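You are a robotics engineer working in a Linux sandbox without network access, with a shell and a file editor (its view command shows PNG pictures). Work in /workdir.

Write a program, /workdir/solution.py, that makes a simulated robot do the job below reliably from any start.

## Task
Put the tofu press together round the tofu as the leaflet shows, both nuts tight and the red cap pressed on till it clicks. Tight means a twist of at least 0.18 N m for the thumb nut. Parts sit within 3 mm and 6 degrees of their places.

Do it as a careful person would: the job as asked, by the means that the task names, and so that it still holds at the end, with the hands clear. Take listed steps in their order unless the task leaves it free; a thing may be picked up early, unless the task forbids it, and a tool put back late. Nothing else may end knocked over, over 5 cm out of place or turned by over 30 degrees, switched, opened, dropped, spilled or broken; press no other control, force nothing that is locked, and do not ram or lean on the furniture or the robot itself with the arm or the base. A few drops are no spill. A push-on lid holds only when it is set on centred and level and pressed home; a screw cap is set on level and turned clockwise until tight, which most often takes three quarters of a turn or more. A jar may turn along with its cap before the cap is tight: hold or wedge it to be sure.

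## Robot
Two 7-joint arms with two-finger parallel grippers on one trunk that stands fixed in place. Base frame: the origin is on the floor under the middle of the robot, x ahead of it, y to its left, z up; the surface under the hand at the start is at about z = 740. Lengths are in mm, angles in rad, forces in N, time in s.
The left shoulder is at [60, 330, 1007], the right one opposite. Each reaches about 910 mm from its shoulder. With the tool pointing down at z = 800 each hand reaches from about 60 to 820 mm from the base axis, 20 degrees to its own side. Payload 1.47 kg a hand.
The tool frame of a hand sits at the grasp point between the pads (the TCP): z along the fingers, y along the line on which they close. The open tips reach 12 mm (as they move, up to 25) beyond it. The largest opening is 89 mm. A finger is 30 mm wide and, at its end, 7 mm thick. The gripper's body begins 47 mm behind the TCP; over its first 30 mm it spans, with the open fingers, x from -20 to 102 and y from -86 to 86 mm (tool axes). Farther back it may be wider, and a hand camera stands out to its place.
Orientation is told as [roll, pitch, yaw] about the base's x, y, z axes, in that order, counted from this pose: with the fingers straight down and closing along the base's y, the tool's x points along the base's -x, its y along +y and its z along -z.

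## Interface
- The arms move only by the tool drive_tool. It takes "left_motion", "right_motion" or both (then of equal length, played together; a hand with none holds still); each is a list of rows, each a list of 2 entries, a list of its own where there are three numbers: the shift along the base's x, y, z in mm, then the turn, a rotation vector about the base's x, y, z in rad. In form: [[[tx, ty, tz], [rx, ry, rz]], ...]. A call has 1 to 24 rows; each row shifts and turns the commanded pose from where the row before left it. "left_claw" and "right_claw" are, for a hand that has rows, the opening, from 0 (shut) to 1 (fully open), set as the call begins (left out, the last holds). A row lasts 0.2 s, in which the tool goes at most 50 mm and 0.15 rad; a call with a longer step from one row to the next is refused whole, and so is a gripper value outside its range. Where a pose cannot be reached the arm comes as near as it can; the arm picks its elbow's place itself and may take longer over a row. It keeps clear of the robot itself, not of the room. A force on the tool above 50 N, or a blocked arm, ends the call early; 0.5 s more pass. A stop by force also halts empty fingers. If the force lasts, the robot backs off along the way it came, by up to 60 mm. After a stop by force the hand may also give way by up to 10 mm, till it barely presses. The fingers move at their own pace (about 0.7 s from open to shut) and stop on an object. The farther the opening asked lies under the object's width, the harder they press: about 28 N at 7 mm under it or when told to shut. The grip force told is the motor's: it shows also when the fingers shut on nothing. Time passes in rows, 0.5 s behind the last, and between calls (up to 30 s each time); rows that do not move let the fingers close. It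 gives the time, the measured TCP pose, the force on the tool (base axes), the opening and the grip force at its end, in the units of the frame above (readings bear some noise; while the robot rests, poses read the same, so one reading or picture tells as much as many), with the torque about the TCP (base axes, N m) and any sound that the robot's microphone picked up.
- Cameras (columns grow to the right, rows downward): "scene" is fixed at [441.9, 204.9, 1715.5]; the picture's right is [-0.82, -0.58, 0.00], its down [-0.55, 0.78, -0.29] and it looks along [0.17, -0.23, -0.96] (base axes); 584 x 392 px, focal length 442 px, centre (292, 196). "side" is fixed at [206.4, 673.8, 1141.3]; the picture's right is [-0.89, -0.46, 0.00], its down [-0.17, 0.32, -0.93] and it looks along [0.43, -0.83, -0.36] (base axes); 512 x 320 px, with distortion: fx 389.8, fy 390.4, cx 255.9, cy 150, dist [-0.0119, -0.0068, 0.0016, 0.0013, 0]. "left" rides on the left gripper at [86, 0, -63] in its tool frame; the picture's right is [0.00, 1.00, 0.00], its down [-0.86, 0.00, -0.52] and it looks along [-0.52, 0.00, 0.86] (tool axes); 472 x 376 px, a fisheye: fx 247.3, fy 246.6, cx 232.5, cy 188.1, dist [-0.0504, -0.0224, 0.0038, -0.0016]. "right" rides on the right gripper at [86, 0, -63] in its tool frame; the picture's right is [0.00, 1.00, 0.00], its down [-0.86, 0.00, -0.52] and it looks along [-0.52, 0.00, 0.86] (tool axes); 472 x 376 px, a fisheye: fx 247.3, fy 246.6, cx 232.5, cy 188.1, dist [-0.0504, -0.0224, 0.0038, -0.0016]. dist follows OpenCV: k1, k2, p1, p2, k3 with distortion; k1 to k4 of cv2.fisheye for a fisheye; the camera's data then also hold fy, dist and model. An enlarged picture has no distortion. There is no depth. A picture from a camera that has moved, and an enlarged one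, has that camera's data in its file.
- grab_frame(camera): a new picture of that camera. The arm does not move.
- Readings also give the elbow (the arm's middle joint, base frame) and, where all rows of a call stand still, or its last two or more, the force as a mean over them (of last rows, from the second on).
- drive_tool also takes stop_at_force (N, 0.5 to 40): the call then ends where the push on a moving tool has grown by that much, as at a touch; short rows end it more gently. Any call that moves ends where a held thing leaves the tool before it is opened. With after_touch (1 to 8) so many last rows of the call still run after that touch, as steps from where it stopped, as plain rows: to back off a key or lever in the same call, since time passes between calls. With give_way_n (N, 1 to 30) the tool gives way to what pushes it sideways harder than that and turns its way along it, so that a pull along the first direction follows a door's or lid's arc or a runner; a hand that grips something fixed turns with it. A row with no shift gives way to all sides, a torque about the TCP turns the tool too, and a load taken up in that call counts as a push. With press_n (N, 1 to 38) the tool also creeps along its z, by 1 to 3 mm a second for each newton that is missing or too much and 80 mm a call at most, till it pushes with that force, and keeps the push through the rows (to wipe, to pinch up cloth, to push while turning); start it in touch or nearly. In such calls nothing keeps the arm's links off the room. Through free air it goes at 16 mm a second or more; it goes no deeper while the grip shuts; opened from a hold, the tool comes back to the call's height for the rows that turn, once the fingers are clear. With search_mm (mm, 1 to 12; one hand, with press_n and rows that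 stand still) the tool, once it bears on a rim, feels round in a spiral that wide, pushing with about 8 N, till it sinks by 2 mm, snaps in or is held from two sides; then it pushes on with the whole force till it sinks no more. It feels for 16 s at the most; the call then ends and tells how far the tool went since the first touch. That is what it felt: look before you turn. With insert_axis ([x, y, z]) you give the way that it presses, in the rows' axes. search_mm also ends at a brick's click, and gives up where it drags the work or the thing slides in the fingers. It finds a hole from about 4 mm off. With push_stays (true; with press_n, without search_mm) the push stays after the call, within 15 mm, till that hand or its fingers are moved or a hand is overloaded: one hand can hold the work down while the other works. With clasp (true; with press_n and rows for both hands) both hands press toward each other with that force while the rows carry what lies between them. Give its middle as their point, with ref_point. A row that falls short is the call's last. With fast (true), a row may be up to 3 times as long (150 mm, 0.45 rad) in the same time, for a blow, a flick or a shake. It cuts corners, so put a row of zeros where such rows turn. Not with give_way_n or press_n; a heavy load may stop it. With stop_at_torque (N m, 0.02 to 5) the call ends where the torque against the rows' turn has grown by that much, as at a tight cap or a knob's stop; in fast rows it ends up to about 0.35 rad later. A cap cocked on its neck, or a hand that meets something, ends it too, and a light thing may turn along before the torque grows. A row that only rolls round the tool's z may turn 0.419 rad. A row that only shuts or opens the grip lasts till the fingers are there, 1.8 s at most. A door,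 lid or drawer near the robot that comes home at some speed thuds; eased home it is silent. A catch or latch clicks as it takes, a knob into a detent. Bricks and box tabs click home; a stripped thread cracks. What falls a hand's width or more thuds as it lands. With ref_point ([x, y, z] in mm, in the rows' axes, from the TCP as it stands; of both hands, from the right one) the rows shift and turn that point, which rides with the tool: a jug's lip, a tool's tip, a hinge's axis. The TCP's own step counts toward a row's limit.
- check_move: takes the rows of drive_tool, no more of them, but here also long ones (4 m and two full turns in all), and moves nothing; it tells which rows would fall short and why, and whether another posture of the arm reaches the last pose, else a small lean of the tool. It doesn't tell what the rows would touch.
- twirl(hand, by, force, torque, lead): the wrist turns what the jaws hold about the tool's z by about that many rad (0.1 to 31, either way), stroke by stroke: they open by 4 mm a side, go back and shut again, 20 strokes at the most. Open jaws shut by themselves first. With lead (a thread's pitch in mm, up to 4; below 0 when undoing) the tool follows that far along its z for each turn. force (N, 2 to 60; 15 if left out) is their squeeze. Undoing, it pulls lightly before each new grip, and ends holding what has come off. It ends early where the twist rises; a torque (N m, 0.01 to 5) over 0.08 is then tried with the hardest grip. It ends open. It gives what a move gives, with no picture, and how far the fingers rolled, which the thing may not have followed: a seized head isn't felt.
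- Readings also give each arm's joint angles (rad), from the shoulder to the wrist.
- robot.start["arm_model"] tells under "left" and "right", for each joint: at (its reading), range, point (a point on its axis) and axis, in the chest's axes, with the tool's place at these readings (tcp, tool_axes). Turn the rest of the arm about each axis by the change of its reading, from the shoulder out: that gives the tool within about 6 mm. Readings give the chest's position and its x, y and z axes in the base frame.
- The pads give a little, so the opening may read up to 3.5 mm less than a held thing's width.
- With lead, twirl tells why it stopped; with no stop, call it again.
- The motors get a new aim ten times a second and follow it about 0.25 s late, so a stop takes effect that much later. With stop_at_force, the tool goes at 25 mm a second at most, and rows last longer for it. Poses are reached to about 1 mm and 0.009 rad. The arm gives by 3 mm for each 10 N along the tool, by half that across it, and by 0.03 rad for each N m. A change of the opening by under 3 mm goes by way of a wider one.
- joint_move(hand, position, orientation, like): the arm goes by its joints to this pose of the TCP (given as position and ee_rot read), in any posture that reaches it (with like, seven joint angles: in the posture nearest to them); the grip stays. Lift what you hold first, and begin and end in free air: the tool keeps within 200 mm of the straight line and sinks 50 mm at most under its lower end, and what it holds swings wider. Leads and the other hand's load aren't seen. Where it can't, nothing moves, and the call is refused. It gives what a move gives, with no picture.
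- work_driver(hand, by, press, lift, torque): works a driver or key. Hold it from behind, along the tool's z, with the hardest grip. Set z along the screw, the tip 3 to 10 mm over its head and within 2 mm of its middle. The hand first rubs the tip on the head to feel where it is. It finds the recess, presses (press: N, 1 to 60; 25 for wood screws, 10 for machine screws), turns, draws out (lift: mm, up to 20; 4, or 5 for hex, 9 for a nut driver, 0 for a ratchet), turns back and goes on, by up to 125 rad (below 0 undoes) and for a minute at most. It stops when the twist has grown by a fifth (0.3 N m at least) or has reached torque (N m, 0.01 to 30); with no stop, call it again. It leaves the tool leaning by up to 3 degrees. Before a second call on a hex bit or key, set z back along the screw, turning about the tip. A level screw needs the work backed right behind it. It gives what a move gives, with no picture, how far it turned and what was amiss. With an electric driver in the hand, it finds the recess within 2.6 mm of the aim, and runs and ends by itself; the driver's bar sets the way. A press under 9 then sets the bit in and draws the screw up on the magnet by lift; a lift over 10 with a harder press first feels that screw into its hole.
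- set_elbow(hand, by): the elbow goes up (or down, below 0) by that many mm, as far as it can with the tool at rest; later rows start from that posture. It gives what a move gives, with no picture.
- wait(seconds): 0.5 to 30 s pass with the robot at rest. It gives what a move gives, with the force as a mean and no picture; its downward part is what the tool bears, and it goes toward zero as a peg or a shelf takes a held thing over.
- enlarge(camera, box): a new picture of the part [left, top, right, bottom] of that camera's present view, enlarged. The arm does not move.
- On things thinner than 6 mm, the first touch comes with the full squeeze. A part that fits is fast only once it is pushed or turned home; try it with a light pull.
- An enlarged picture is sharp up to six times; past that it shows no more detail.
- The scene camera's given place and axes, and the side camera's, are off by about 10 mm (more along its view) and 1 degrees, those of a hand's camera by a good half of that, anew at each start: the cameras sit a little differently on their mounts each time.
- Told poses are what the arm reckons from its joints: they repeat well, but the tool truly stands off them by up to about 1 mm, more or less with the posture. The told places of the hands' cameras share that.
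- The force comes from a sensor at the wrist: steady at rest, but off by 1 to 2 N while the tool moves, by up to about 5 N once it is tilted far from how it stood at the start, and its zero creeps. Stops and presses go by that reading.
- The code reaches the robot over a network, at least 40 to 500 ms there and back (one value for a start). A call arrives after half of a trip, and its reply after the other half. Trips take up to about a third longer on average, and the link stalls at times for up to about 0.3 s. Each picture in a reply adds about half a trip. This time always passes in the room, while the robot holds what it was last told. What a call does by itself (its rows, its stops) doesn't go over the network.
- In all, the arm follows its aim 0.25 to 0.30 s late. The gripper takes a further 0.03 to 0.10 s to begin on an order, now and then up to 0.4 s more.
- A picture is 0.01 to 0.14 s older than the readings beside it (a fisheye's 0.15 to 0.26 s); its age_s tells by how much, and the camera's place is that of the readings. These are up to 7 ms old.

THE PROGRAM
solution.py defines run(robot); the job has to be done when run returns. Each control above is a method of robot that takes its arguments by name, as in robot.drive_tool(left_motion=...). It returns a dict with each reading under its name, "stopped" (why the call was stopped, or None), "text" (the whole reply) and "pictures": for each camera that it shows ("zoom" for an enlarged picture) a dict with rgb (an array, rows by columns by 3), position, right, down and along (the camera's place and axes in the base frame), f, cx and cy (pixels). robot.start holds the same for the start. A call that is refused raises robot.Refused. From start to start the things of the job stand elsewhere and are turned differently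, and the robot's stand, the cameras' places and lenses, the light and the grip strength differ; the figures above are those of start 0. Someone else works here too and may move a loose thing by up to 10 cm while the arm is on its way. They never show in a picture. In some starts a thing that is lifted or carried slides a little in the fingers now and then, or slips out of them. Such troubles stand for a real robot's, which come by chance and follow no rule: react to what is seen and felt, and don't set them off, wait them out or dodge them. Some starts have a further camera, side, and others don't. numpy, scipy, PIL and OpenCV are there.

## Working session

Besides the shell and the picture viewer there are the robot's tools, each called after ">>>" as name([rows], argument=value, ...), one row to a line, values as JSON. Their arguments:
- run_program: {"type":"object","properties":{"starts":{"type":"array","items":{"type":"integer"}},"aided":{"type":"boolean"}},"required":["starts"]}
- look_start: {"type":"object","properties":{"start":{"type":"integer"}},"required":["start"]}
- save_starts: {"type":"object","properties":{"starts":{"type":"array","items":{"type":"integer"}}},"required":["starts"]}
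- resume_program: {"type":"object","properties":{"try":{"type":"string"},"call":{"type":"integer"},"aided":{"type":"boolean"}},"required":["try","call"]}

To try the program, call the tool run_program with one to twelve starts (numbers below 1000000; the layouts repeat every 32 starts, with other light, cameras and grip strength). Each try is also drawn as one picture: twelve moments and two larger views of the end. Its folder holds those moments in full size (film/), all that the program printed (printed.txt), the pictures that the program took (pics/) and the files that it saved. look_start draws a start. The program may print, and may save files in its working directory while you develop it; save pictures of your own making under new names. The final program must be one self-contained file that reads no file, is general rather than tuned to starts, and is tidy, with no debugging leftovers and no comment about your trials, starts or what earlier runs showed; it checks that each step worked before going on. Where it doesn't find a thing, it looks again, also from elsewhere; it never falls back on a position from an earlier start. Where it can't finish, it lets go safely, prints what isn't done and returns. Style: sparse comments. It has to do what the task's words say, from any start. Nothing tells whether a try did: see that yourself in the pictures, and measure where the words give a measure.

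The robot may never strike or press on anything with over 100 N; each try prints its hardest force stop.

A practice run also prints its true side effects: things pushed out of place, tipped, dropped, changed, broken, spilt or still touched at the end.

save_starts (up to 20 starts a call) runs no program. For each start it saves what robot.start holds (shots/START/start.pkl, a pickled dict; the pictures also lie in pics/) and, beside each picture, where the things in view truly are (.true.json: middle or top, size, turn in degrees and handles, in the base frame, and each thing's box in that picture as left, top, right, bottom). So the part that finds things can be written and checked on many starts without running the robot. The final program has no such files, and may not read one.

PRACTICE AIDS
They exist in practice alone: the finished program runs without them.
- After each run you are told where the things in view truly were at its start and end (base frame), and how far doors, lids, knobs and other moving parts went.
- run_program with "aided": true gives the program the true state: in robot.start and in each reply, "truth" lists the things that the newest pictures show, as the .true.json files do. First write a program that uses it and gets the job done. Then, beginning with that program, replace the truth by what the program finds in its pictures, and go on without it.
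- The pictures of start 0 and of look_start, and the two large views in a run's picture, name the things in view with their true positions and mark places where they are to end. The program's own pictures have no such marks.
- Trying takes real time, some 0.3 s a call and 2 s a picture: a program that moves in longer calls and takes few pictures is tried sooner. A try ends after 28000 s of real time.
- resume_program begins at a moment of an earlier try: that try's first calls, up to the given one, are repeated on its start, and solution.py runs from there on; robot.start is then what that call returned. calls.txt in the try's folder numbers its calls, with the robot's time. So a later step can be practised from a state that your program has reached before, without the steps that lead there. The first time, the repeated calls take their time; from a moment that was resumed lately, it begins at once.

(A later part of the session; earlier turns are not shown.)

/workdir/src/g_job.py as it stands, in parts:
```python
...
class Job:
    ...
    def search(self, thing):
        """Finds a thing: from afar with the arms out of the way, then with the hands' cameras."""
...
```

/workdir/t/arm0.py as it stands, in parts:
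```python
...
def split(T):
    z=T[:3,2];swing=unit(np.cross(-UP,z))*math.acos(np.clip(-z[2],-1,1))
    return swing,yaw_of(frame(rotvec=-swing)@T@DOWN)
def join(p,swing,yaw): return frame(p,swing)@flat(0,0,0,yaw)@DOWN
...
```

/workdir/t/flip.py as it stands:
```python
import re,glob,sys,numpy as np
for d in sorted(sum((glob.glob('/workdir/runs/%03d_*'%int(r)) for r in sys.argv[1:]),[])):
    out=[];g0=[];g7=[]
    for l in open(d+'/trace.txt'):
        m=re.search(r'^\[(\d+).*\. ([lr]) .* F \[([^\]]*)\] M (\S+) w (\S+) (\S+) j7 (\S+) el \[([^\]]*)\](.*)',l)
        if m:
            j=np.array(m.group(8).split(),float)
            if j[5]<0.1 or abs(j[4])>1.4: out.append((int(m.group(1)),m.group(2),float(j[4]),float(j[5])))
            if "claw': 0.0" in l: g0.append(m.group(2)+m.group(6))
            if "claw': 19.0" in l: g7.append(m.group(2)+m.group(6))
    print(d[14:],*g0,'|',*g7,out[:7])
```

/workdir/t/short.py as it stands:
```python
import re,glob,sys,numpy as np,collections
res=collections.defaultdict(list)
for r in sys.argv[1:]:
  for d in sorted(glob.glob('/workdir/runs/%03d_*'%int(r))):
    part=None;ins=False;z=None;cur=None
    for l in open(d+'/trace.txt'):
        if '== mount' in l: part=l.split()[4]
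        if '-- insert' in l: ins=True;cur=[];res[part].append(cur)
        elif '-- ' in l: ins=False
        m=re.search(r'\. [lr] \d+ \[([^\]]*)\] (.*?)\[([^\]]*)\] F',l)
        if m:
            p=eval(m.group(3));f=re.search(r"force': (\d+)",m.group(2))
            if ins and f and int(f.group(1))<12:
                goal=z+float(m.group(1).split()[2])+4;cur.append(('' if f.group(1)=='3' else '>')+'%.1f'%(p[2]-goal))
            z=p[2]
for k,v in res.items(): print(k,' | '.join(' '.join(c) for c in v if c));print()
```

>>> run_program(starts=[66,68,73,74,75,76,77,78,79,96,97,98], aided=true)

```text
start 66: the program ran to its end; ended at 906 s after 504 calls; force stops 0; side effects: none; picture: runs/027_start66/film.png
truly, at the start (base frame, mm): press base middle [685.0, 96.0, 807.0], turned -90.0 degrees; drain grid middle [507.0, 45.0, 748.0], turned -90.0 degrees; firm tofu block middle [733.0, 458.0, 758.0], turned 158.0 degrees; tofu mould middle [706.0, -197.0, 769.0], turned -97.0 degrees; press plate middle [720.0, -319.0, 757.0], turned -180.0 degrees; cross bar middle [803.0, 109.0, 748.0], turned -99.0 degrees; thumb nut middle [416.0, 297.0, 749.0], turned 107.0 degrees; thumb nut middle [707.0, -80.0, 749.0], turned 140.0 degrees; spout cap middle [373.0, -111.0, 750.0], turned -90.0 degrees; tofu dish middle [695.0, 310.0, 745.0], turned -90.0 degrees
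truly, at the end (base frame, mm): press base middle [665.0, 90.0, 807.0], turned -101.0 degrees; drain grid middle [672.0, 89.0, 772.0], turned 79.0 degrees; firm tofu block middle [672.0, 88.0, 798.0], turned 79.0 degrees; tofu mould middle [672.0, 89.0, 799.0], turned -101.0 degrees; press plate middle [671.0, 89.0, 833.0], turned -101.0 degrees; cross bar middle [673.0, 88.0, 859.0], turned -101.0 degrees; thumb nut middle [689.0, 174.0, 876.0], turned -107.0 degrees; thumb nut middle [656.0, 2.0, 876.0], turned 113.0 degrees; spout cap middle [608.0, 50.0, 780.0], turned 145.0 degrees
Setback: the cap has slipped out of the left hand.
The press is put together.
calls 504 pictures 132 sim 906 real 1742 cpu 172

start 68: the program ran to its end; ended at 1057 s after 574 calls; force stops 0; side effects: none; picture: runs/027_start68/film.png
truly, at the start (base frame, mm): press base middle [709.0, -22.0, 807.0], turned -11.0 degrees; drain grid middle [383.0, 212.0, 748.0], turned -138.0 degrees; firm tofu block middle [659.0, 255.0, 762.0], turned -89.0 degrees; tofu mould middle [386.0, -160.0, 769.0], turned -173.0 degrees; press plate middle [669.0, -324.0, 757.0], turned 114.0 degrees; cross bar middle [476.0, 15.0, 748.0], turned -146.0 degrees; thumb nut middle [761.0, 174.0, 749.0], turned 176.0 degrees; thumb nut middle [803.0, -206.0, 749.0], turned 101.0 degrees; spout cap middle [569.0, -306.0, 750.0], turned 116.0 degrees; tofu dish middle [659.0, 255.0, 745.0], turned -86.0 degrees
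truly, at the end (base frame, mm): press base middle [637.0, -70.0, 807.0], turned -41.0 degrees; drain grid middle [643.0, -64.0, 772.0], turned -41.0 degrees; firm tofu block middle [643.0, -64.0, 798.0], turned -41.0 degrees; tofu mould middle [643.0, -64.0, 799.0], turned 139.0 degrees; press plate middle [644.0, -65.0, 833.0], turned 139.0 degrees; cross bar middle [643.0, -63.0, 859.0], turned 138.0 degrees; thumb nut middle [577.0, -6.0, 876.0], turned -96.0 degrees; thumb nut middle [709.0, -122.0, 876.0], turned 38.0 degrees; spout cap middle [643.0, -139.0, 780.0], turned 57.0 degrees
Setback: the base is no longer where it was.
Setback: the cap has slipped out of the right hand.
Setback: the nut has slipped out of the right hand.
The press is put together.
calls 574 pictures 155 sim 1057 real 1978 cpu 134

start 73: the program ran to its end; ended at 742 s after 447 calls; force stops 0; side effects: none; picture: runs/027_start73/film.png
truly, at the start (base frame, mm): press base middle [603.0, 49.0, 807.0], turned 24.0 degrees; drain grid middle [483.0, 342.0, 748.0], turned 121.0 degrees; firm tofu block middle [677.0, 467.0, 758.0], turned -46.0 degrees; tofu mould middle [427.0, -145.0, 769.0], turned 170.0 degrees; press plate middle [711.0, -171.0, 757.0], turned -170.0 degrees; cross bar middle [803.0, 51.0, 748.0], turned 90.0 degrees; thumb nut middle [601.0, 337.0, 749.0], turned -34.0 degrees; thumb nut middle [652.0, -386.0, 749.0], turned -14.0 degrees; spout cap middle [479.0, -235.0, 750.0], turned 111.0 degrees; tofu dish middle [695.0, 310.0, 745.0], turned -90.0 degrees
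truly, at the end (base frame, mm): press base middle [604.0, 49.0, 807.0], turned 24.0 degrees; drain grid middle [601.0, 57.0, 772.0], turned 24.0 degrees; firm tofu block middle [601.0, 56.0, 798.0], turned 23.0 degrees; tofu mould middle [600.0, 57.0, 799.0], turned -156.0 degrees; press plate middle [600.0, 57.0, 833.0], turned -156.0 degrees; cross bar middle [601.0, 56.0, 859.0], turned 24.0 degrees; thumb nut middle [681.0, 92.0, 876.0], turned 146.0 degrees; thumb nut middle [520.0, 21.0, 876.0], turned 15.0 degrees; spout cap middle [669.0, 26.0, 780.0], turned 87.0 degrees
Setback: the left hand was stopped: stopped in row 4 (left hand): the held thing left the tool.
The press is put together.
calls 447 pictures 103 sim 742 real 1447 cpu 103

start 74: the program ran to its end; ended at 823 s after 508 calls; force stops 0; side effects: none; picture: runs/027_start74/film.png
truly, at the start (base frame, mm): press base middle [601.0, 8.0, 807.0], turned -154.0 degrees; drain grid middle [451.0, 186.0, 748.0], turned -35.0 degrees; firm tofu block middle [837.0, 232.0, 758.0], turned -109.0 degrees; tofu mould middle [600.0, -222.0, 769.0], turned -116.0 degrees; press plate middle [766.0, -283.0, 757.0], turned 172.0 degrees; cross bar middle [802.0, -23.0, 748.0], turned -101.0 degrees; thumb nut middle [604.0, 300.0, 749.0], turned -45.0 degrees; thumb nut middle [609.0, -401.0, 749.0], turned 5.0 degrees; spout cap middle [765.0, -429.0, 750.0], turned -1.0 degrees
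truly, at the end (base frame, mm): press base middle [600.0, 7.0, 807.0], turned -153.0 degrees; drain grid middle [604.0, 0.0, 772.0], turned -153.0 degrees; firm tofu block middle [604.0, 0.0, 798.0], turned -153.0 degrees; tofu mould middle [604.0, 0.0, 799.0], turned -153.0 degrees; press plate middle [604.0, 0.0, 833.0], turned -153.0 degrees; cross bar middle [604.0, 1.0, 859.0], turned 27.0 degrees; thumb nut middle [682.0, 40.0, 876.0], turned 154.0 degrees; thumb nut middle [525.0, -40.0, 876.0], turned 107.0 degrees; spout cap middle [534.0, 28.0, 780.0], turned -10.0 degrees
Setback: the plate has slipped out of the right hand.
Setback: the right hand was stopped: stopped in row 1 (right hand): the held thing left the tool.
The press is put together.
calls 508 pictures 118 sim 822 real 1552 cpu 86

start 75: the program ran to its end; ended at 828 s after 447 calls; force stops 0; side effects: none; picture: runs/027_start75/film.png
truly, at the start (base frame, mm): press base middle [639.0, 77.0, 807.0], turned -85.0 degrees; drain grid middle [480.0, 324.0, 748.0], turned 137.0 degrees; firm tofu block middle [491.0, 183.0, 758.0], turned 69.0 degrees; tofu mould middle [732.0, -247.0, 769.0], turned -167.0 degrees; press plate middle [547.0, -316.0, 757.0], turned 47.0 degrees; cross bar middle [761.0, 68.0, 748.0], turned -94.0 degrees; thumb nut middle [595.0, 267.0, 749.0], turned 85.0 degrees; thumb nut middle [501.0, -146.0, 749.0], turned 59.0 degrees; spout cap middle [640.0, -128.0, 750.0], turned -35.0 degrees; tofu dish middle [695.0, 310.0, 745.0], turned -90.0 degrees
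truly, at the end (base frame, mm): press base middle [639.0, 76.0, 807.0], turned -85.0 degrees; drain grid middle [647.0, 77.0, 772.0], turned 95.0 degrees; firm tofu block middle [647.0, 77.0, 798.0], turned 95.0 degrees; tofu mould middle [647.0, 77.0, 799.0], turned -86.0 degrees; press plate middle [646.0, 77.0, 833.0], turned 94.0 degrees; cross bar middle [647.0, 78.0, 859.0], turned -85.0 degrees; thumb nut middle [640.0, 165.0, 876.0], turned -100.0 degrees; thumb nut middle [654.0, -11.0, 876.0], turned 85.0 degrees; spout cap middle [595.0, 23.0, 780.0], turned 22.0 degrees
Setback: the plate has slipped out of the right hand.
Setback: the right hand was stopped: stopped in row 1 (right hand): the held thing left the tool.
The press is put together.
calls 447 pictures 113 sim 828 real 1584 cpu 90

start 76: the program ran to its end; ended at 816 s after 499 calls; force stops 0; side effects: none; picture: runs/027_start76/film.png
truly, at the start (base frame, mm): press base middle [615.0, -10.0, 807.0], turned -93.0 degrees; drain grid middle [397.0, 172.0, 748.0], turned -161.0 degrees; firm tofu block middle [597.0, 232.0, 758.0], turned -91.0 degrees; tofu mould middle [756.0, -310.0, 769.0], turned -93.0 degrees; press plate middle [668.0, -236.0, 757.0], turned -79.0 degrees; cross bar middle [764.0, -14.0, 748.0], turned -82.0 degrees; thumb nut middle [490.0, 38.0, 749.0], turned 174.0 degrees; thumb nut middle [525.0, -206.0, 749.0], turned 87.0 degrees; spout cap middle [780.0, -206.0, 750.0], turned -140.0 degrees; tofu dish middle [695.0, 210.0, 745.0], turned -90.0 degrees
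truly, at the end (base frame, mm): press base middle [615.0, -10.0, 807.0], turned -93.0 degrees; drain grid middle [623.0, -11.0, 772.0], turned -93.0 degrees; firm tofu block middle [624.0, -10.0, 798.0], turned -93.0 degrees; tofu mould middle [624.0, -11.0, 799.0], turned -93.0 degrees; press plate middle [624.0, -12.0, 833.0], turned -93.0 degrees; cross bar middle [624.0, -10.0, 859.0], turned -93.0 degrees; thumb nut middle [628.0, 78.0, 876.0], turned -59.0 degrees; thumb nut middle [618.0, -98.0, 876.0], turned -57.0 degrees; spout cap middle [564.0, -57.0, 780.0], turned -85.0 degrees
Setback: the tofu has slipped out of the left hand.
Setback: the left hand was stopped: stopped in row 1 (left hand): the held thing left the tool.
Setback: the tofu has slipped out of the right hand.
Setback: the right hand was stopped: stopped in row 1 (right hand): the held thing left the tool.
The press is put together.
calls 499 pictures 127 sim 816 real 1547 cpu 82

start 77: the program ran to its end; ended at 1103 s after 548 calls; force stops 0; side effects: none; picture: runs/027_start77/film.png
truly, at the start (base frame, mm): press base middle [707.0, -112.0, 807.0], turned -82.0 degrees; drain grid middle [526.0, 210.0, 748.0], turned -163.0 degrees; firm tofu block middle [567.0, 99.0, 758.0], turned 109.0 degrees; tofu mould middle [714.0, -543.0, 769.0], turned 156.0 degrees; press plate middle [500.0, -43.0, 757.0], turned 98.0 degrees; cross bar middle [838.0, -101.0, 748.0], turned -92.0 degrees; thumb nut middle [658.0, 267.0, 749.0], turned -60.0 degrees; thumb nut middle [457.0, -301.0, 749.0], turned -134.0 degrees; spout cap middle [770.0, -299.0, 750.0], turned -171.0 degrees; tofu dish middle [745.0, 160.0, 745.0], turned -90.0 degrees
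truly, at the end (base frame, mm): press base middle [694.0, -130.0, 807.0], turned -79.0 degrees; drain grid middle [702.0, -128.0, 772.0], turned 101.0 degrees; firm tofu block middle [703.0, -128.0, 798.0], turned -79.0 degrees; tofu mould middle [702.0, -127.0, 799.0], turned -79.0 degrees; press plate middle [703.0, -127.0, 833.0], turned 101.0 degrees; cross bar middle [702.0, -128.0, 859.0], turned -79.0 degrees; thumb nut middle [685.0, -42.0, 876.0], turned 4.0 degrees; thumb nut middle [719.0, -214.0, 876.0], turned -134.0 degrees; spout cap middle [656.0, -188.0, 780.0], turned -120.0 degrees
Setback: the tofu has slipped out of the right hand.
Setback: the right hand was stopped: stopped in row 1 (right hand): the held thing left the tool.
Setback: the right hand was stopped: stopped in row 2 (right hand): the held thing left the tool.
The press is put together.
calls 548 pictures 134 sim 1102 real 1909 cpu 108

start 78: the program ran to its end; ended at 810 s after 471 calls; force stops 0; side effects: none; picture: runs/027_start78/film.png
truly, at the start (base frame, mm): press base middle [705.0, -111.0, 807.0], turned 44.0 degrees; drain grid middle [535.0, 190.0, 748.0], turned 28.0 degrees; firm tofu block middle [678.0, 338.0, 762.0], turned -90.0 degrees; tofu mould middle [487.0, -257.0, 769.0], turned 100.0 degrees; press plate middle [421.0, -100.0, 757.0], turned -83.0 degrees; cross bar middle [793.0, 153.0, 748.0], turned -76.0 degrees; thumb nut middle [506.0, 312.0, 749.0], turned -52.0 degrees; thumb nut middle [711.0, -359.0, 749.0], turned -115.0 degrees; spout cap middle [799.0, -295.0, 750.0], turned -50.0 degrees; tofu dish middle [686.0, 330.0, 745.0], turned -87.0 degrees
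truly, at the end (base frame, mm): press base middle [648.0, -141.0, 807.0], turned 58.0 degrees; drain grid middle [641.0, -136.0, 772.0], turned 58.0 degrees; firm tofu block middle [641.0, -136.0, 798.0], turned -122.0 degrees; tofu mould middle [641.0, -136.0, 799.0], turned 58.0 degrees; press plate middle [641.0, -135.0, 833.0], turned -122.0 degrees; cross bar middle [640.0, -136.0, 859.0], turned -122.0 degrees; thumb nut middle [687.0, -62.0, 876.0], turned 3.0 degrees; thumb nut middle [595.0, -212.0, 876.0], turned -41.0 degrees; spout cap middle [715.0, -124.0, 780.0], turned 8.0 degrees
The press is put together.
calls 471 pictures 120 sim 810 real 1576 cpu 88

start 79: the program ran to its end; ended at 772 s after 415 calls; force stops 0; side effects: none; picture: runs/027_start79/film.png
truly, at the start (base frame, mm): press base middle [499.0, -93.0, 807.0], turned -31.0 degrees; drain grid middle [585.0, 156.0, 748.0], turned -17.0 degrees; firm tofu block middle [439.0, 248.0, 758.0], turned -145.0 degrees; tofu mould middle [826.0, -488.0, 769.0], turned -158.0 degrees; press plate middle [744.0, -127.0, 757.0], turned -129.0 degrees; cross bar middle [850.0, 61.0, 748.0], turned 82.0 degrees; thumb nut middle [712.0, 401.0, 749.0], turned 127.0 degrees; thumb nut middle [497.0, -289.0, 749.0], turned 154.0 degrees; spout cap middle [646.0, -480.0, 750.0], turned 60.0 degrees; tofu dish middle [745.0, 160.0, 745.0], turned -90.0 degrees
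truly, at the end (base frame, mm): press base middle [499.0, -94.0, 807.0], turned -32.0 degrees; drain grid middle [503.0, -87.0, 772.0], turned -32.0 degrees; firm tofu block middle [504.0, -87.0, 798.0], turned -32.0 degrees; tofu mould middle [503.0, -86.0, 799.0], turned -32.0 degrees; press plate middle [504.0, -86.0, 833.0], turned 148.0 degrees; cross bar middle [503.0, -86.0, 859.0], turned 148.0 degrees; thumb nut middle [428.0, -41.0, 876.0], turned -131.0 degrees; thumb nut middle [577.0, -134.0, 876.0], turned 139.0 degrees; spout cap middle [516.0, -161.0, 780.0], turned 74.0 degrees
The press is put together.
calls 415 pictures 96 sim 772 real 1511 cpu 78

start 96: the program ran to its end; ended at 664 s after 410 calls; force stops 0; side effects: none; picture: runs/027_start96/film.png
truly, at the start (base frame, mm): press base middle [645.0, -30.0, 807.0], turned -90.0 degrees; drain grid middle [537.0, 242.0, 748.0], turned 60.0 degrees; firm tofu block middle [707.0, 241.0, 762.0], turned -91.0 degrees; tofu mould middle [608.0, -365.0, 769.0], turned 25.0 degrees; press plate middle [678.0, -241.0, 757.0], turned 13.0 degrees; cross bar middle [792.0, 43.0, 748.0], turned 86.0 degrees; thumb nut middle [503.0, 26.0, 749.0], turned -142.0 degrees; thumb nut middle [799.0, -270.0, 749.0], turned -136.0 degrees; spout cap middle [557.0, -185.0, 750.0], turned -173.0 degrees
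truly, at the end (base frame, mm): press base middle [645.0, -29.0, 807.0], turned -90.0 degrees; drain grid middle [652.0, -30.0, 772.0], turned 90.0 degrees; firm tofu block middle [652.0, -30.0, 798.0], turned -90.0 degrees; tofu mould middle [652.0, -29.0, 799.0], turned 90.0 degrees; press plate middle [652.0, -30.0, 833.0], turned 90.0 degrees; cross bar middle [652.0, -29.0, 859.0], turned 90.0 degrees; thumb nut middle [652.0, 59.0, 876.0], turned -9.0 degrees; thumb nut middle [653.0, -117.0, 876.0], turned -8.0 degrees; spout cap middle [597.0, -79.0, 780.0], turned -131.0 degrees
The press is put together.
calls 410 pictures 97 sim 664 real 1352 cpu 87

start 97: the program ran to its end; ended at 707 s after 444 calls; force stops 0; side effects: none; picture: runs/027_start97/film.png
truly, at the start (base frame, mm): press base middle [639.0, 96.0, 807.0], turned 94.0 degrees; drain grid middle [563.0, 379.0, 748.0], turned 118.0 degrees; firm tofu block middle [498.0, 210.0, 758.0], turned -93.0 degrees; tofu mould middle [659.0, -266.0, 769.0], turned -5.0 degrees; press plate middle [563.0, -132.0, 757.0], turned 23.0 degrees; cross bar middle [799.0, 290.0, 748.0], turned -98.0 degrees; thumb nut middle [516.0, 92.0, 749.0], turned 166.0 degrees; thumb nut middle [425.0, 7.0, 749.0], turned 28.0 degrees; spout cap middle [806.0, -1.0, 750.0], turned 56.0 degrees
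truly, at the end (base frame, mm): press base middle [636.0, 97.0, 807.0], turned 92.0 degrees; drain grid middle [628.0, 96.0, 772.0], turned 92.0 degrees; firm tofu block middle [628.0, 96.0, 798.0], turned -88.0 degrees; tofu mould middle [627.0, 97.0, 799.0], turned 92.0 degrees; press plate middle [627.0, 97.0, 833.0], turned 92.0 degrees; cross bar middle [628.0, 97.0, 859.0], turned -88.0 degrees; thumb nut middle [624.0, 184.0, 876.0], turned 171.0 degrees; thumb nut middle [632.0, 8.0, 876.0], turned 129.0 degrees; spout cap middle [682.0, 149.0, 780.0], turned -179.0 degrees
Setback: the cap is no longer where it was.
The press is put together.
calls 444 pictures 111 sim 707 real 1396 cpu 75

start 98: the program ran to its end; ended at 843 s after 479 calls; force stops 0; side effects: none; picture: runs/027_start98/film.png
truly, at the start (base frame, mm): press base middle [686.0, 96.0, 807.0], turned -91.0 degrees; drain grid middle [507.0, 45.0, 748.0], turned -90.0 degrees; firm tofu block middle [733.0, 458.0, 758.0], turned 158.0 degrees; tofu mould middle [706.0, -197.0, 769.0], turned -97.0 degrees; press plate middle [720.0, -320.0, 757.0], turned -180.0 degrees; cross bar middle [803.0, 109.0, 748.0], turned -99.0 degrees; thumb nut middle [416.0, 297.0, 749.0], turned 107.0 degrees; thumb nut middle [707.0, -80.0, 749.0], turned 140.0 degrees; spout cap middle [373.0, -111.0, 750.0], turned -90.0 degrees; tofu dish middle [695.0, 310.0, 745.0], turned -90.0 degrees
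truly, at the end (base frame, mm): press base middle [668.0, 95.0, 807.0], turned -99.0 degrees; drain grid middle [676.0, 93.0, 772.0], turned -99.0 degrees; firm tofu block middle [675.0, 94.0, 798.0], turned 81.0 degrees; tofu mould middle [675.0, 94.0, 799.0], turned -99.0 degrees; press plate middle [674.0, 94.0, 833.0], turned -99.0 degrees; cross bar middle [675.0, 94.0, 859.0], turned -99.0 degrees; thumb nut middle [689.0, 181.0, 876.0], turned 74.0 degrees; thumb nut middle [663.0, 7.0, 876.0], turned -153.0 degrees; spout cap middle [613.0, 53.0, 780.0], turned -54.0 degrees
Setback: the tofu has slipped out of the left hand.
The press is put together.
calls 479 pictures 122 sim 842 real 1602 cpu 106
```

```bash
cd /workdir && python3 t/summ.py 27; python3 t/short.py 27; python3 t/flip.py 27 | tail -30
```

```text
66 lean 0.61 j3 0.9 j7 2.74 F 5 leant 0 jm 0 elb 18 tw [0.49, 0.49] {} cap:snap
68 lean 0.57 j3 0.8 j7 2.76 F 5 leant 0 jm 1 elb 32 tw [0.48, 0.53] {} cap:snap cap:thud
73 lean 0.46 j3 0.7 j7 2.82 F 6 leant 0 jm 0 elb 16 tw [0.49, 0.44] {} cap:snap
74 lean 0.43 j3 0.7 j7 2.73 F 5 leant 0 jm 0 elb 41 tw [0.49, 0.5] {} cap:snap
75 lean 0.51 j3 0.7 j7 2.67 F 7 leant 0 jm 0 elb 20 tw [0.49, 0.7] {} cap:snap
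76 lean 0.38 j3 0.7 j7 2.73 F 4 leant 0 jm 0 elb 22 tw [0.59, 0.47] {'mould': 2} cap:snap
77 lean 0.44 j3 0.7 j7 2.69 F 5 leant 0 jm 0 elb 32 tw [0.48, 0.51] {'grid': 2, 'tofu': 2} cap:snap
78 lean 0.34 j3 0.6 j7 2.60 F 6 leant 0 jm 0 elb 17 tw [0.48, 0.52] {} cap:snap
79 lean 0.50 j3 1.0 j7 2.78 F 6 leant 0 jm 1 elb 15 tw [0.51, 0.51] {} cap:snap
96 lean 0.37 j3 0.6 j7 2.88 F 4 leant 0 jm 0 elb 15 tw [0.46, 0.48] {} cap:snap
97 lean 0.48 j3 0.7 j7 2.56 F 7 leant 0 jm 0 elb 25 tw [0.56, 0.53] {} cap:snap
98 lean 0.55 j3 0.8 j7 3.05 F 6 leant 0 jm 0 elb 21 tw [0.48, 0.5] {} cap:snap
cap >-4.3 1.4 | >-3.6 0.3 | >-4.2 8.2 >-4.5 | >-4.4 1.6 | >-4.8 8.7 >-4.4 | >-3.7 1.2 | >-3.6 1.0 | >-4.3 7.7 | >-4.3 8.9 >-3.8 | >-5.0 1.2 | >-3.8 6.6 | >-4.7 1.2

grid >-3.7 0.4 | >-4.3 0.0 | >-3.6 3.3 >-0.3 | >-3.8 0.8 | >-4.4 -0.3 | >-3.5 4.0 >3.3 >-0.3 | >-4.1 2.9 >2.7 >2.2 >-4.7 2.5 >-0.7 | >-4.3 -0.4 | >-4.0 -0.3 | >-4.0 -0.2 | >-4.2 3.0 >-0.5 | >-3.5 0.0

tofu >-4.1 -0.3 | >-4.7 0.3 | >-3.9 -0.7 | >-4.1 -0.3 | >-5.0 -0.1 | >-4.2 0.5 | >3.9 | >-4.3 -0.4 | >-4.0 -0.3 | >-3.7 0.0 | >-4.2 -0.4 | >-3.7 -0.1 | >-4.2 0.2

mould >-3.6 -4.9 1.6 | >-3.5 -4.0 0.5 | >-3.7 -4.1 0.2 | >-4.0 -4.6 1.0 | >-3.5 -4.0 -0.1 | >-3.8 -4.1 5.5 >-3.5 -5.4 2.0 | >-4.2 -5.6 1.6 | >-4.2 -5.3 3.2 | >-3.7 -4.8 1.2 | >-3.5 -4.9 1.1 | >-4.2 -3.5 -0.3 | >-3.6 -4.7 1.1

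plate >-4.3 -0.2 | >-4.1 0.2 | >-3.9 -0.2 | >-4.1 -0.4 | >-4.0 -0.3 | >-3.6 0.1 | >-3.4 -1.0 | >-3.4 0.4 | >-4.1 0.0 | >-4.0 -0.7 | >-3.8 0.0 | >-4.2 -0.7

bar >-4.7 -0.1 | >-3.3 0.6 | >-4.1 0.8 | >-4.3 -0.1 | >-4.0 0.3 | >-3.6 -0.1 | >-4.1 0.0 | >-3.8 0.2 | >-3.9 0.1 | >-3.8 0.2 | >-3.9 -0.2 | >-3.9 0.5

nut >-4.0 7.2 | >-3.5 6.9 | >-4.0 7.3 | >-3.9 7.2 | >-3.8 6.5 | >-4.0 7.5 | >-3.3 6.9 | >-3.5 7.2 | >-3.8 7.4 | >-4.1 6.5 | >-3.7 7.3 | >-4.0 7.9 | >-3.7 6.5 | >-3.7 7.4 | >-3.6 7.2 | >-4.3 6.8 | >-3.1 7.2 | >-3.8 7.3 | >-3.7 7.5 | >-4.1 6.9 | >-4.2 6.9 | >-4.2 6.9 | >-3.7 7.5 | >-4.2 7.0

027_start66 r21.6 l20.4 r21.4 | []
027_start68 l28.2 r26.3 l26.5 | [(154, 'r', 0.31, -0.43), (155, 'r', 0.31, -0.43), (156, 'r', 0.69, -0.57), (157, 'r', 0.64, -0.62), (158, 'r', 0.64, -0.62), (159, 'r', 0.69, -0.58), (160, 'r', 1.03, -0.37)]
027_start73 r28.3 r22.2 r27.0 l26.7 | []
027_start74 r27.8 l26.4 r26.3 | []
027_start75 r27.2 r23.1 r26.2 l27.1 | []
027_start76 r27.9 l26.7 r26.3 | []
027_start77 r28.8 r26.1 r27.0 | []
027_start78 r28.0 r26.5 r26.3 | []
027_start79 r28.1 r22.7 r26.2 l27.1 | [(234, 'l', 1.1, -0.44), (235, 'l', 1.02, -0.47), (236, 'l', 1.02, -0.47), (237, 'l', 1.01, -0.49), (238, 'l', 1.68, -0.32), (239, 'l', 2.11, -0.76)]
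027_start96 r28.4 l26.5 r26.8 | []
027_start97 l27.8 l26.5 l26.5 | []
027_start98 l20.7 l19.9 r20.3 | []
```

View /workdir/runs/027_start76/film.png

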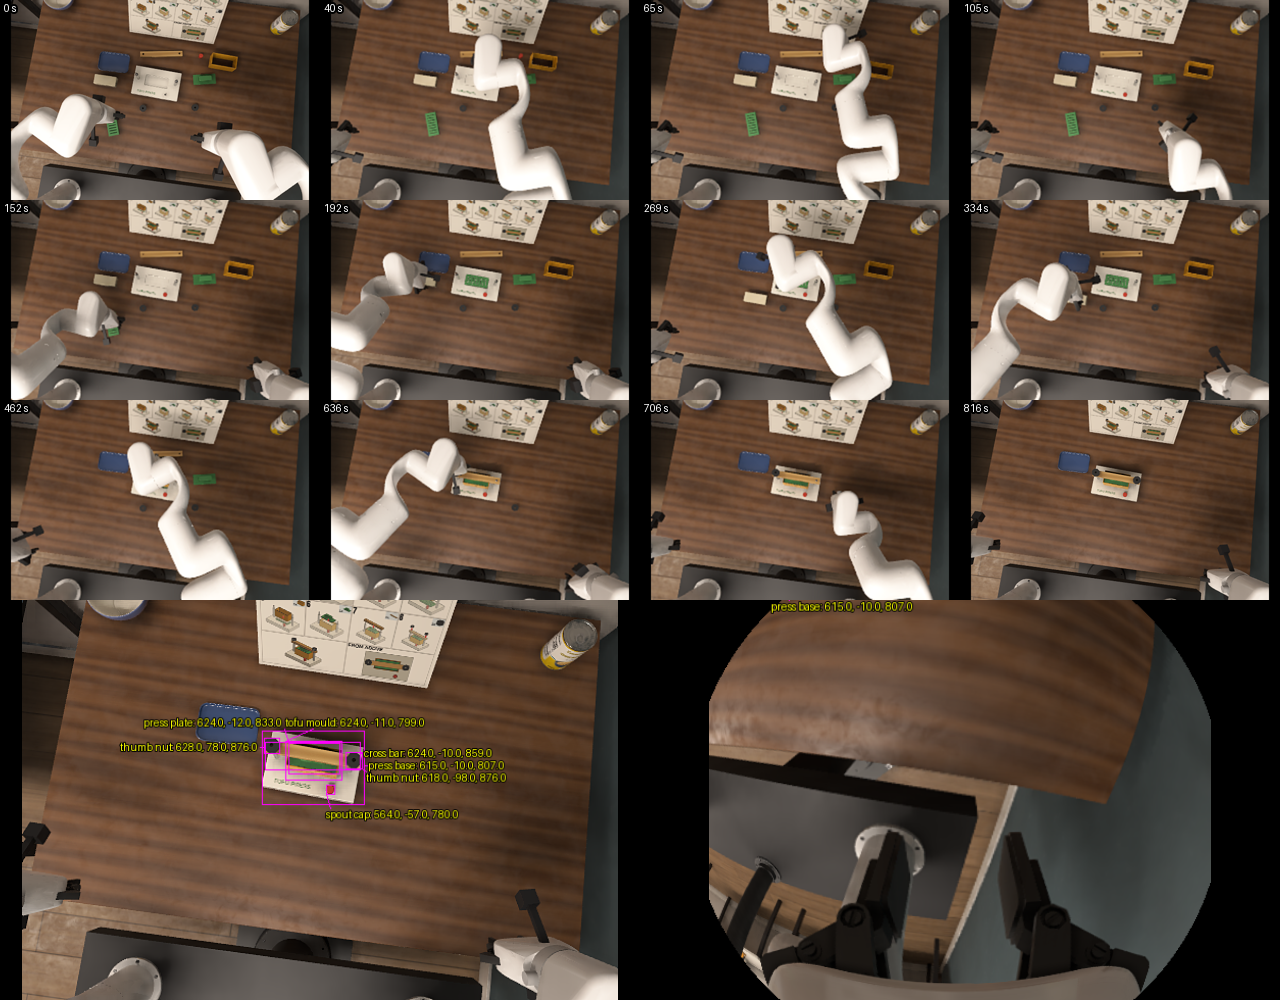

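```bash
cd /workdir && for s in 73 74 75 76 77 98; do echo "=== $s"; grep -n -B6 "SETBACK" runs/027_start$s/trace.txt | cut -c1-210; done
```

```text
=== 73
211-[131 234s]   . l 2 [-0.1 -0.  -1.9]  [682.3, 462.9, 808.8] F [0.0, -0.2, 0.0] M -0.01 w 61.7 0.1 j7 2.189 el [-0.08  0.82 -0.12  1.3  -0.07  1.12] 
212-[132 234s] look left v043
213-[132 234s]    fit tofu 1.00 [677.9 467.2 740.1] 133.3 [ 0. -0.] d [-0.2 -0.1  0. ] err [0.9 0.2 0.1] -0.7 tilt 0/0
214-[133 237s]   . l 12 [ -4.4   4.3 -33. ] {'stop_at_force': 4} [677.6, 468.0, 776.2] F [0.0, -0.4, -0.2] M -0.01 w 61.7 0.1 j7 2.185 el [-0.09  0.85 -0.13  1.34 -0.06  1.04] 
215-[134 238s]   . l 1 [0. 0. 0.] {'left_claw': 43.4} [677.6, 467.8, 776.4] F [0.2, -0.4, 0.0] M 0.0 w 43.9 9.9 j7 2.185 el [-0.09  0.85 -0.13  1.34 -0.06  1.04] 
216-[135 239s]   . l 6 [ 0.  0. 25.] {'stop_at_force': 8} [678.9, 467.6, 785.2] F [-0.2, -0.6, -0.4] M -0.04 w 44.4 4.3 j7 2.183 el [-0.08  0.84 -0.13  1.33 -0.06  1.06] stopped in row 4 (left hand): the held t
217:[135 239s] !! SETBACK the left hand was stopped: stopped in row 4 (left hand): the held thing left the tool
=== 74
338-[217 341s]   . r 2 [ 0.3 -0.  -2.4]  [764.4, -283.0, 805.5] F [-0.1, 0.1, 0.0] M 0.0 w 42.3 0.1 j7 0.124 el [ 0.15  1.08 -0.19  0.86  0.19  1.22] 
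339-[218 341s] look right v064
340-[218 341s]    fit plate 0.87 [ 763.9 -282.9  739.8] 172.5 [-0. -0.] d [-0.7  0.1 -0.1] err [-2.1  0.1 -0.2] 0.5 tilt 0/0
341-[219 344s]   . r 9 [ -0.5   0.1 -24.8] {'stop_at_force': 4} [763.9, -283.4, 780.2] F [0.1, 0.0, 0.0] M 0.01 w 42.3 0.1 j7 0.12 el [ 0.15  1.11 -0.19  0.88  0.19  1.17] 
342-[220 345s]   . r 1 [0. 0. 0.] {'right_claw': 12.0} [763.9, -283.5, 780.0] F [0.0, 0.1, 0.0] M 0.01 w 24.0 28.1 j7 0.12 el [ 0.15  1.11 -0.19  0.89  0.19  1.16] 
343-[221 347s]   . r 6 [ 0.  0. 25.] {'stop_at_force': 8} [763.8, -283.2, 805.3] F [0.0, 0.2, -0.1] M 0.0 w 12.4 0.1 j7 0.124 el [ 0.15  1.07 -0.19  0.87  0.18  1.21] 
344:[221 347s] !! SETBACK the plate has slipped out of the right hand
345-[221 347s] -- clear_hands real 622 cpu 56
346-[222 348s]   . r 18 [-433.1 -108.9  201.9]  [764.3, -283.4, 806.4] F [0.3, -0.2, 0.6] M 0.0 w 12.4 0.0 j7 0.126 el [ 0.15  1.08 -0.19  0.86  0.18  1.22] stopped in row 1 (right hand): the held thing
347:[222 348s] !! SETBACK the right hand was stopped: stopped in row 1 (right hand): the held thing left the tool
=== 75
295-[183 335s] look right v059
296-[183 335s]    moved press plate [ 546. -316.  782.] 47.0 0
297-[183 335s]    fit plate 1.00 [ 545.9 -316.1  764.6] 47.3 [-0.1 -0.1] d [ 0.2  0.2 -0. ] err [-0.1 -0.1 -0.4] 0.3 tilt 0/0
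298-[184 335s] look scene v060
299-[184 335s] -- insert right real 590 cpu 56
300-[185 338s]   . r 7 [-146.6   72.6    0. ]  [399.5, -242.9, 807.8] F [-0.6, 0.8, -0.8] M -0.01 w 12.0 0.1 j7 -0.983 el [-0.08 -0.15  0.33  2.77  0.38  0.41] 
301:[185 338s] !! SETBACK the plate has slipped out of the right hand
302-[185 338s] -- clear_hands real 595 cpu 56
303-[186 339s]   . r 8 [-62.2 -98.3 117.2]  [400.0, -242.8, 808.3] F [-0.5, 1.0, -1.0] M -0.01 w 12.0 0.1 j7 -0.986 el [-0.07 -0.15  0.33  2.77  0.38  0.41] stopped in row 1 (right hand): the held thing
304:[186 339s] !! SETBACK the right hand was stopped: stopped in row 1 (right hand): the held thing left the tool
=== 76
204-[126 195s] look left v043
205-[126 195s]    moved firm tofu block [597. 232. 783.] -91.0 0
206-[126 195s]    fit tofu 1.00 [597.1 232.3 764.6] 88.1 [-0.1 -0.1] d [ 0.3  0.4 -0.1] err [ 0.   0.3 -0.4] -0.9 tilt 0/0
207-[127 195s] look scene v044
208-[127 195s] -- insert left real 358 cpu 33
209-[128 198s]   . l 7 [-113.2 -118.9   10. ]  [483.8, 112.5, 810.6] F [0.4, 0.3, -0.2] M -0.01 w 43.6 0.1 j7 -1.435 el [ 0.55  0.24 -0.12  2.26  0.33  0.61] 
210:[128 198s] !! SETBACK the tofu has slipped out of the left hand
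211-[128 198s] -- clear_hands real 362 cpu 33
212-[129 199s]   . l 9 [-91.8 143.8 114.4]  [485.4, 111.2, 813.6] F [0.1, -0.8, 0.9] M 0.0 w 43.6 0.1 j7 -1.438 el [ 0.55  0.23 -0.12  2.26  0.33  0.61] stopped in row 1 (left hand): the held thing 
213:[129 199s] !! SETBACK the left hand was stopped: stopped in row 1 (left hand): the held thing left the tool
--
276-[179 287s]   . r 2 [-0.3  0.1 -1.8]  [518.6, 165.8, 808.6] F [0.4, -0.2, 0.3] M 0.01 w 63.6 0.2 j7 -0.808 el [0.75 0.79 0.06 1.4  0.1  0.83] 
277-[180 287s] look right v061
278-[180 287s]    fit tofu 1.00 [518.5 172.  740.4] -92.4 [0. 0.] d [0.  0.1 0.2] err [-0.5  1.   0.4] 0.6 tilt 0/0
279-[181 291s]   . r 12 [ -0.1   6.2 -32.5] {'stop_at_force': 4} [518.7, 172.0, 776.8] F [0.8, -0.2, 0.4] M 0.02 w 63.6 0.0 j7 -0.806 el [0.76 0.85 0.06 1.38 0.1  0.78] 
280-[182 292s]   . r 1 [0. 0. 0.] {'right_claw': 43.4} [518.6, 172.2, 776.9] F [0.3, -0.1, 0.0] M 0.01 w 44.0 10.2 j7 -0.799 el [0.76 0.85 0.06 1.38 0.1  0.78] 
281-[183 295s]   . r 6 [ 0.  0. 25.] {'stop_at_force': 8} [517.9, 172.3, 800.7] F [0.1, 0.2, 0.4] M 0.0 w 43.2 0.0 j7 -0.791 el [0.76 0.81 0.07 1.38 0.1  0.82] stopped in row 6 (right hand): the held thing
282:[183 295s] !! SETBACK the tofu has slipped out of the right hand
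283-[183 295s] -- clear_hands real 505 cpu 41
284-[184 295s]   . r 13 [-103.2 -271.   124.3]  [518.8, 172.2, 804.3] F [1.3, -0.6, 0.7] M 0.03 w 42.8 0.1 j7 -0.789 el [0.75 0.81 0.07 1.38 0.09 0.83] stopped in row 1 (right hand): the held thing
285:[184 295s] !! SETBACK the right hand was stopped: stopped in row 1 (right hand): the held thing left the tool
=== 77
242-[154 316s]   . r 2 [-0.2 -0.1 -1.8]  [565.4, 103.7, 809.2] F [0.3, 0.2, 0.3] M 0.0 w 61.6 0.1 j7 2.037 el [ 0.81  0.93 -0.09  1.1  -0.09  1.19] 
243-[155 316s] look right v048
244-[155 316s]    fit tofu 0.98 [567.1  97.9 739.9] 108.5 [-0.  0.] d [ 0.2 -0.1 -0.1] err [ 0.1 -1.1 -0.1] -0.5 tilt 0/0
245-[156 320s]   . r 12 [  1.7  -5.8 -33.6] {'stop_at_force': 4} [566.2, 97.6, 775.5] F [0.4, -0.1, 0.4] M 0.0 w 61.6 0.1 j7 2.039 el [ 0.81  0.96 -0.1   1.15 -0.09  1.11] 
246-[157 321s]   . r 1 [0. 0. 0.] {'right_claw': 43.4} [566.2, 97.7, 775.8] F [0.8, 0.2, 0.7] M -0.01 w 44.5 2.9 j7 2.04 el [ 0.81  0.96 -0.1   1.15 -0.09  1.11] 
247-[158 324s]   . r 6 [ 0.  0. 25.] {'stop_at_force': 8} [566.3, 97.7, 801.0] F [0.4, 0.3, 0.0] M -0.01 w 43.5 0.0 j7 2.032 el [ 0.81  0.92 -0.1   1.14 -0.09  1.16] 
248:[158 324s] !! SETBACK the tofu has slipped out of the right hand
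249-[158 324s] -- clear_hands real 538 cpu 54
250-[159 325s]   . r 13 [-133.2 -248.8  124. ]  [566.8, 97.9, 802.6] F [0.1, -0.1, 0.8] M 0.0 w 43.5 0.1 j7 2.032 el [ 0.81  0.92 -0.1   1.14 -0.09  1.16] stopped in row 1 (right hand): the held thing
251:[159 325s] !! SETBACK the right hand was stopped: stopped in row 1 (right hand): the held thing left the tool
--
333-[226 464s] look right v068
334-[226 464s]    moved firm tofu block [ 703. -128.  821.] 101.0 0
335-[226 464s]    fit tofu 0.98 [ 703.2 -128.6  802.5] 101.2 [-0.2  0. ] d [ 0.  -0.1  0. ] err [ 0.1 -0.6 -0.5] 0.2 tilt 0/0
336-[227 464s] look right v069
337-[227 464s]    fit base 0.91 [ 694.5 -129.2  739.8] -78.7 [-0.  0.] d [ 0.2  0.  -0.2] err [ 0.4 -0.2  0.3] 0.3 tilt 0/0
338-[228 468s]   . r 3 [ -0.8   0.9 -16.7] {'stop_at_force': 8} [703.1, -129.3, 831.2] F [0.5, -0.6, -2.0] M 0.0 w 44.5 3.6 j7 -1.587 el [0.22 0.85 0.05 1.2  0.15 1.09] stopped in row 2 (right hand): the held t
339:[228 468s] !! SETBACK the right hand was stopped: stopped in row 2 (right hand): the held thing left the tool
=== 98
194-[126 222s] look left v040
195-[126 222s]    moved firm tofu block [733. 458. 782.] 158.0 0
196-[126 222s]    fit tofu 1.00 [732.1 457.5 763.5] 158.4 [ 0.4 -0.2] d [ 0.2  0.2 -0.8] err [-0.8 -0.5 -0.5] 0.4 tilt 0/0
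197-[127 222s] look scene v041
198-[127 222s] -- insert left real 410 cpu 56
199-[128 226s]   . l 10 [-207.3 -174.6   10. ]  [609.5, 396.0, 813.9] F [0.0, -0.6, 0.2] M 0.04 w 42.8 0.1 j7 -1.141 el [ 0.02  0.42 -0.18  1.99  0.3   0.66] stopped in row 7 (left hand): the held thing 
200:[128 226s] !! SETBACK the tofu has slipped out of the left hand
```

```bash
cd /workdir && cat > t/tofu.py <<'E'
import re,glob,sys
for r in sys.argv[1:]:
  for d in sorted(glob.glob('/workdir/runs/%03d_*'%int(r))):
    part=None;out=[];on=False
    for l in open(d+'/trace.txt'):
        if '-- take' in l: part=l.split()[4]; out.append('|') if part=='tofu' else None
        m=re.search(r"\. ([lr]) \d+ .*?(?:claw': ([\d.]+)\})? \[[^\]]*\] F .* w (\S+) (\S+) j7",l)
        c=re.search(r"claw': ([\d.]+)",l)
        if m and part=='tofu':
            if c and float(c.group(1))<47: out.append(f"{m.group(1)}[{c.group(1)}]{m.group(3)}/{m.group(4)}"); on=True
            elif c: on=False
            elif on: out.append(m.group(4))
    print(d[-11:],' '.join(out))
E
python3 t/tofu.py 20 21 23 27
```

```text
/020_start0 | l[43.4]44.9/2.6 l[43.1]44.9/3.0 2.7 2.6 3.5 2.5 2.4 2.9
/020_start1 | l[43.4]44.0/11.1 3.7 3.4 3.4 3.3 3.1
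020_start10 | l[43.4]48.9/14.2 14.2 13.6 13.9 | l[43.4]44.3/3.5 3.9 4.0 3.6 3.6 4.2
020_start14 | l[43.4]44.5/4.1 3.5 3.9 4.0 4.0 | r[43.4]44.8/2.3 r[43.0]44.8/2.7 2.2 2.5 0.1 0.0 0.0 0.1 | r[43.4]44.8/2.2 r[43.0]44.8/2.7 2.5 3.0 2.9 | r[43.4]44.5/2.7 3.5 2.5 2.5 2.7 3.0
/020_start3 | l[43.4]44.4/8.9 3.4 2.9 3.1 2.9 3.0 3.4 2.8
/020_start4 | l[43.4]44.1/10.5 3.4 3.6 3.4 3.7 3.6 3.6
020_start45 | r[43.4]44.8/3.1 2.0 2.8 2.5 3.0 1.8 2.8
020_start47 | l[43.4]44.5/3.2 3.1 3.4 3.4 3.4 3.1 3.6 | r[43.4]44.8/2.8 2.2 1.9 2.6 | r[43.4]44.5/4.1 0.0 0.4 0.1 0.0 0.1 0.1 | r[43.4]44.8/3.2 2.3 2.4 2.6 2.5 2.4
/020_start5 | l[43.4]44.3/3.6 3.8 4.2 4.0 3.8 4.2 4.1 4.2 4.1
/020_start6 | l[43.4]44.3/4.3 4.0 4.2 3.8 3.8 4.1 3.6 4.4 4.3 3.9
/020_start7 | l[43.4]44.8/2.8 2.7 2.8 2.6 3.1 2.8 2.9 2.6
/020_start9 | l[43.4]43.2/8.4 3.7 3.0 3.6 3.5 3.7 3.1 3.5
021_start32 | l[43.4]44.5/2.9 2.8 3.0 2.7 2.7 2.3 2.9
021_start33 | l[43.4]44.8/3.0 2.5 2.2 2.1 2.6 2.5
021_start34 | l[43.4]44.8/2.7 2.2 2.4 2.2 2.1 2.4 2.8
021_start35 | l[43.4]44.8/2.3 l[43.1]44.8/2.6 l[42.7]44.0/6.8 6.3 6.7 6.7 6.6 6.5 6.5 7.0
021_start36 | l[43.4]44.6/3.6 3.0 4.1 4.0 3.4 3.4 3.3
021_start37 | l[43.4]44.5/3.6 3.5 0.0 0.0 | l[43.4]44.5/4.4 3.4 4.1 3.6 3.7 3.7 4.0 3.6
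021_start38 | l[43.4]44.9/2.8 2.5 2.7 2.2 2.7 2.3 2.2 2.3 2.8
021_start39 | l[43.4]44.4/3.9 3.4 3.7 3.5 3.5 3.3 3.4 3.4
021_start40 | l[43.4]43.9/10.8 3.7 2.9 3.5 3.2 3.3 3.8
021_start41 | l[43.4]44.5/2.7 3.3 3.1 3.0 3.0 3.0 2.9 3.4
021_start42 | l[43.4]48.5/18.5 7.4 6.7 6.3 | l[43.4]44.5/4.1 4.3 3.6 3.7 4.3 3.7
021_start43 | l[43.4]44.7/2.5 l[43.0]44.7/2.4 l[42.7]44.4/4.5 4.9 4.5 4.6 4.4 5.0
023_start44 | l[43.4]44.8/2.6 l[43.1]44.8/2.6 l[42.7]44.4/4.7 4.9 4.5 4.8 4.6 4.3 4.7
023_start46 | l[43.4]44.4/4.3 4.1 3.9 4.0 3.7 | r[43.4]44.8/3.2 3.1 2.7 3.0 2.8 3.1 2.7
023_start64 | l[43.4]43.9/10.5 3.6 3.6 4.0 3.8 3.4 4.1
023_start65 | l[43.4]44.8/2.5 l[43.0]44.8/2.7 2.0 2.9 2.4 2.1 2.9
023_start66 | l[43.4]44.9/2.7 2.9 2.6 2.6 2.6 2.8 2.6
023_start67 | l[43.4]44.1/9.2 2.8 2.7 2.9 2.9 3.0 3.3 2.7
023_start68 
023_start69 | l[43.4]44.3/3.9 3.7 3.6 3.5 3.5 3.5 3.3 3.2 4.0
023_start70 | l[43.4]44.5/4.0 3.7 3.4 3.9 3.7 4.1 3.4 3.4 3.8
023_start71 | l[43.4]44.9/2.6 l[43.1]44.9/2.4 l[42.7]44.5/4.0 3.7 3.3 3.6 3.9 3.4 4.0 3.5
023_start72 | l[43.4]44.9/2.5 l[43.0]44.9/2.8 2.8 2.1 2.5 1.8 1.9 2.0
023_start73 | l[43.4]43.9/10.8 4.4 4.0 4.0 3.6 3.8 | l[43.4]44.4/4.4 3.7 3.6 3.7 3.8 4.3
027_start66 | l[43.4]44.9/1.9 l[43.1]44.9/1.8 l[42.7]44.6/5.8 5.2 5.5 5.8 6.2 5.8 5.6 5.5 4.9
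027_start68 | l[43.4]44.9/3.5 2.9 3.0 2.9 2.7 2.5 2.3
027_start73 | l[43.4]43.9/9.9 4.3 4.1 4.0 4.6 3.7 | l[43.4]44.4/4.0 3.9 3.5 3.9 3.8 4.1
027_start74 | l[43.4]48.8/14.7 13.6 14.1 13.7 | l[43.4]44.4/3.7 3.6 3.7 3.3 4.1 4.4
027_start75 | l[43.4]44.8/2.7 2.9 3.3 2.0 2.7 3.4
027_start76 | l[43.4]44.8/2.8 2.4 0.1 0.1 0.1 0.1 0.0 | r[43.4]44.0/10.2 0.0 0.1 0.0 0.0 0.0 0.1 0.0 0.0 0.0 0.1 0.1 0.2 0.0 0.2 0.1 0.0 0.1 0.2 0.0 | l[43.4]44.4/3.7 4.0 3.9 3.9 3.5 4.0 3.7 3.4
027_start77 | r[43.4]44.5/2.9 0.0 0.1 0.0 0.1 0.0 0.0 | r[43.4]44.5/4.4 3.6 4.0 4.1 3.6 3.5 3.9 4.1 | r[43.4]44.5/3.9 4.2 4.0 3.5 3.8 3.3
027_start78 | l[43.4]44.4/4.4 3.7 3.3 3.8 4.0 | r[43.4]44.4/2.8 3.0 2.5 3.2 2.9 2.4 2.8
027_start79 | l[43.4]44.8/3.8 3.9 4.1 3.8 4.0 4.1 3.7
027_start96 | l[43.4]44.5/3.5 3.1 3.9 3.1 4.1 3.6 3.9
027_start97 | l[43.4]44.9/3.4 2.6 2.7 2.3 2.8 2.8
027_start98 | l[43.4]44.8/1.7 l[43.1]44.8/2.4 l[42.7]44.5/5.1 4.9 0.1 0.0 | l[43.4]44.5/3.4 3.5 2.6 3.0 3.4 | l[43.4]44.8/2.2 l[43.0]44.8/3.2 2.3 2.3 2.4 2.3 2.6
```

```bash
cd /workdir && grep -n "43.4}" runs/027_start96/trace.txt | cut -c1-150; sed -n 1,3p runs/027_start96/calls.txt; grep -n "0.488" runs/027_start96/calls.txt | head -3 | cut -c1-200
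cat > solution.py <<'E'
def run(robot):
    S = [[[0, 0, 0], [0, 0, 0]]]
    def g(w, n=1):
        r = robot.drive_tool(left_motion=S * n, left_claw=w / 88.9)
        print(w, r["left_width"], r["left_grasp_force"], r.get("heard"), r["time_s"])
    for w in (52, 43.4, 52, 42, 52, 41, 52, 39, 52, 0, 52, 43.4, 52, 43.4):
        g(w, 2)
    g(60)
    robot.drive_tool(left_motion=[[[0, 0, 25], [0, 0, 0]]] * 3)
    robot.enlarge(camera="left", box=[100, 80, 380, 340])
E
```

```text
198:[123 207s]   . l 1 [0. 0. 0.] {'left_claw': 43.4} [705.6, 241.6, 781.0] F [-0.5, -0.1, 2.4] M 0.02 w 44.5 3.5 j7 -1.634 el [0.08 0.83 0.   1.38 0.
466:[313 503s]   . l 1 [0. 0. 0.] {'left_claw': 43.4} [652.4, 59.2, 896.3] F [0.0, 0.0, -0.6] M 0.0 w 43.5 0.1 j7 -0.119 el [ 0.36  0.7   0.11  1.26 -
581:[404 655s]   . r 1 [0. 0. 0.] {'right_claw': 43.4} [653.0, -117.7, 895.5] F [0.4, -0.5, 0.8] M 0.0 w 43.5 0.1 j7 0.101 el [ 0.41  0.61 -0.09  1.4 
1 1.6 s set_elbow
2 3.9 s drive_tool
3 5.7 s drive_tool
300:300 488.3 s drive_tool
```

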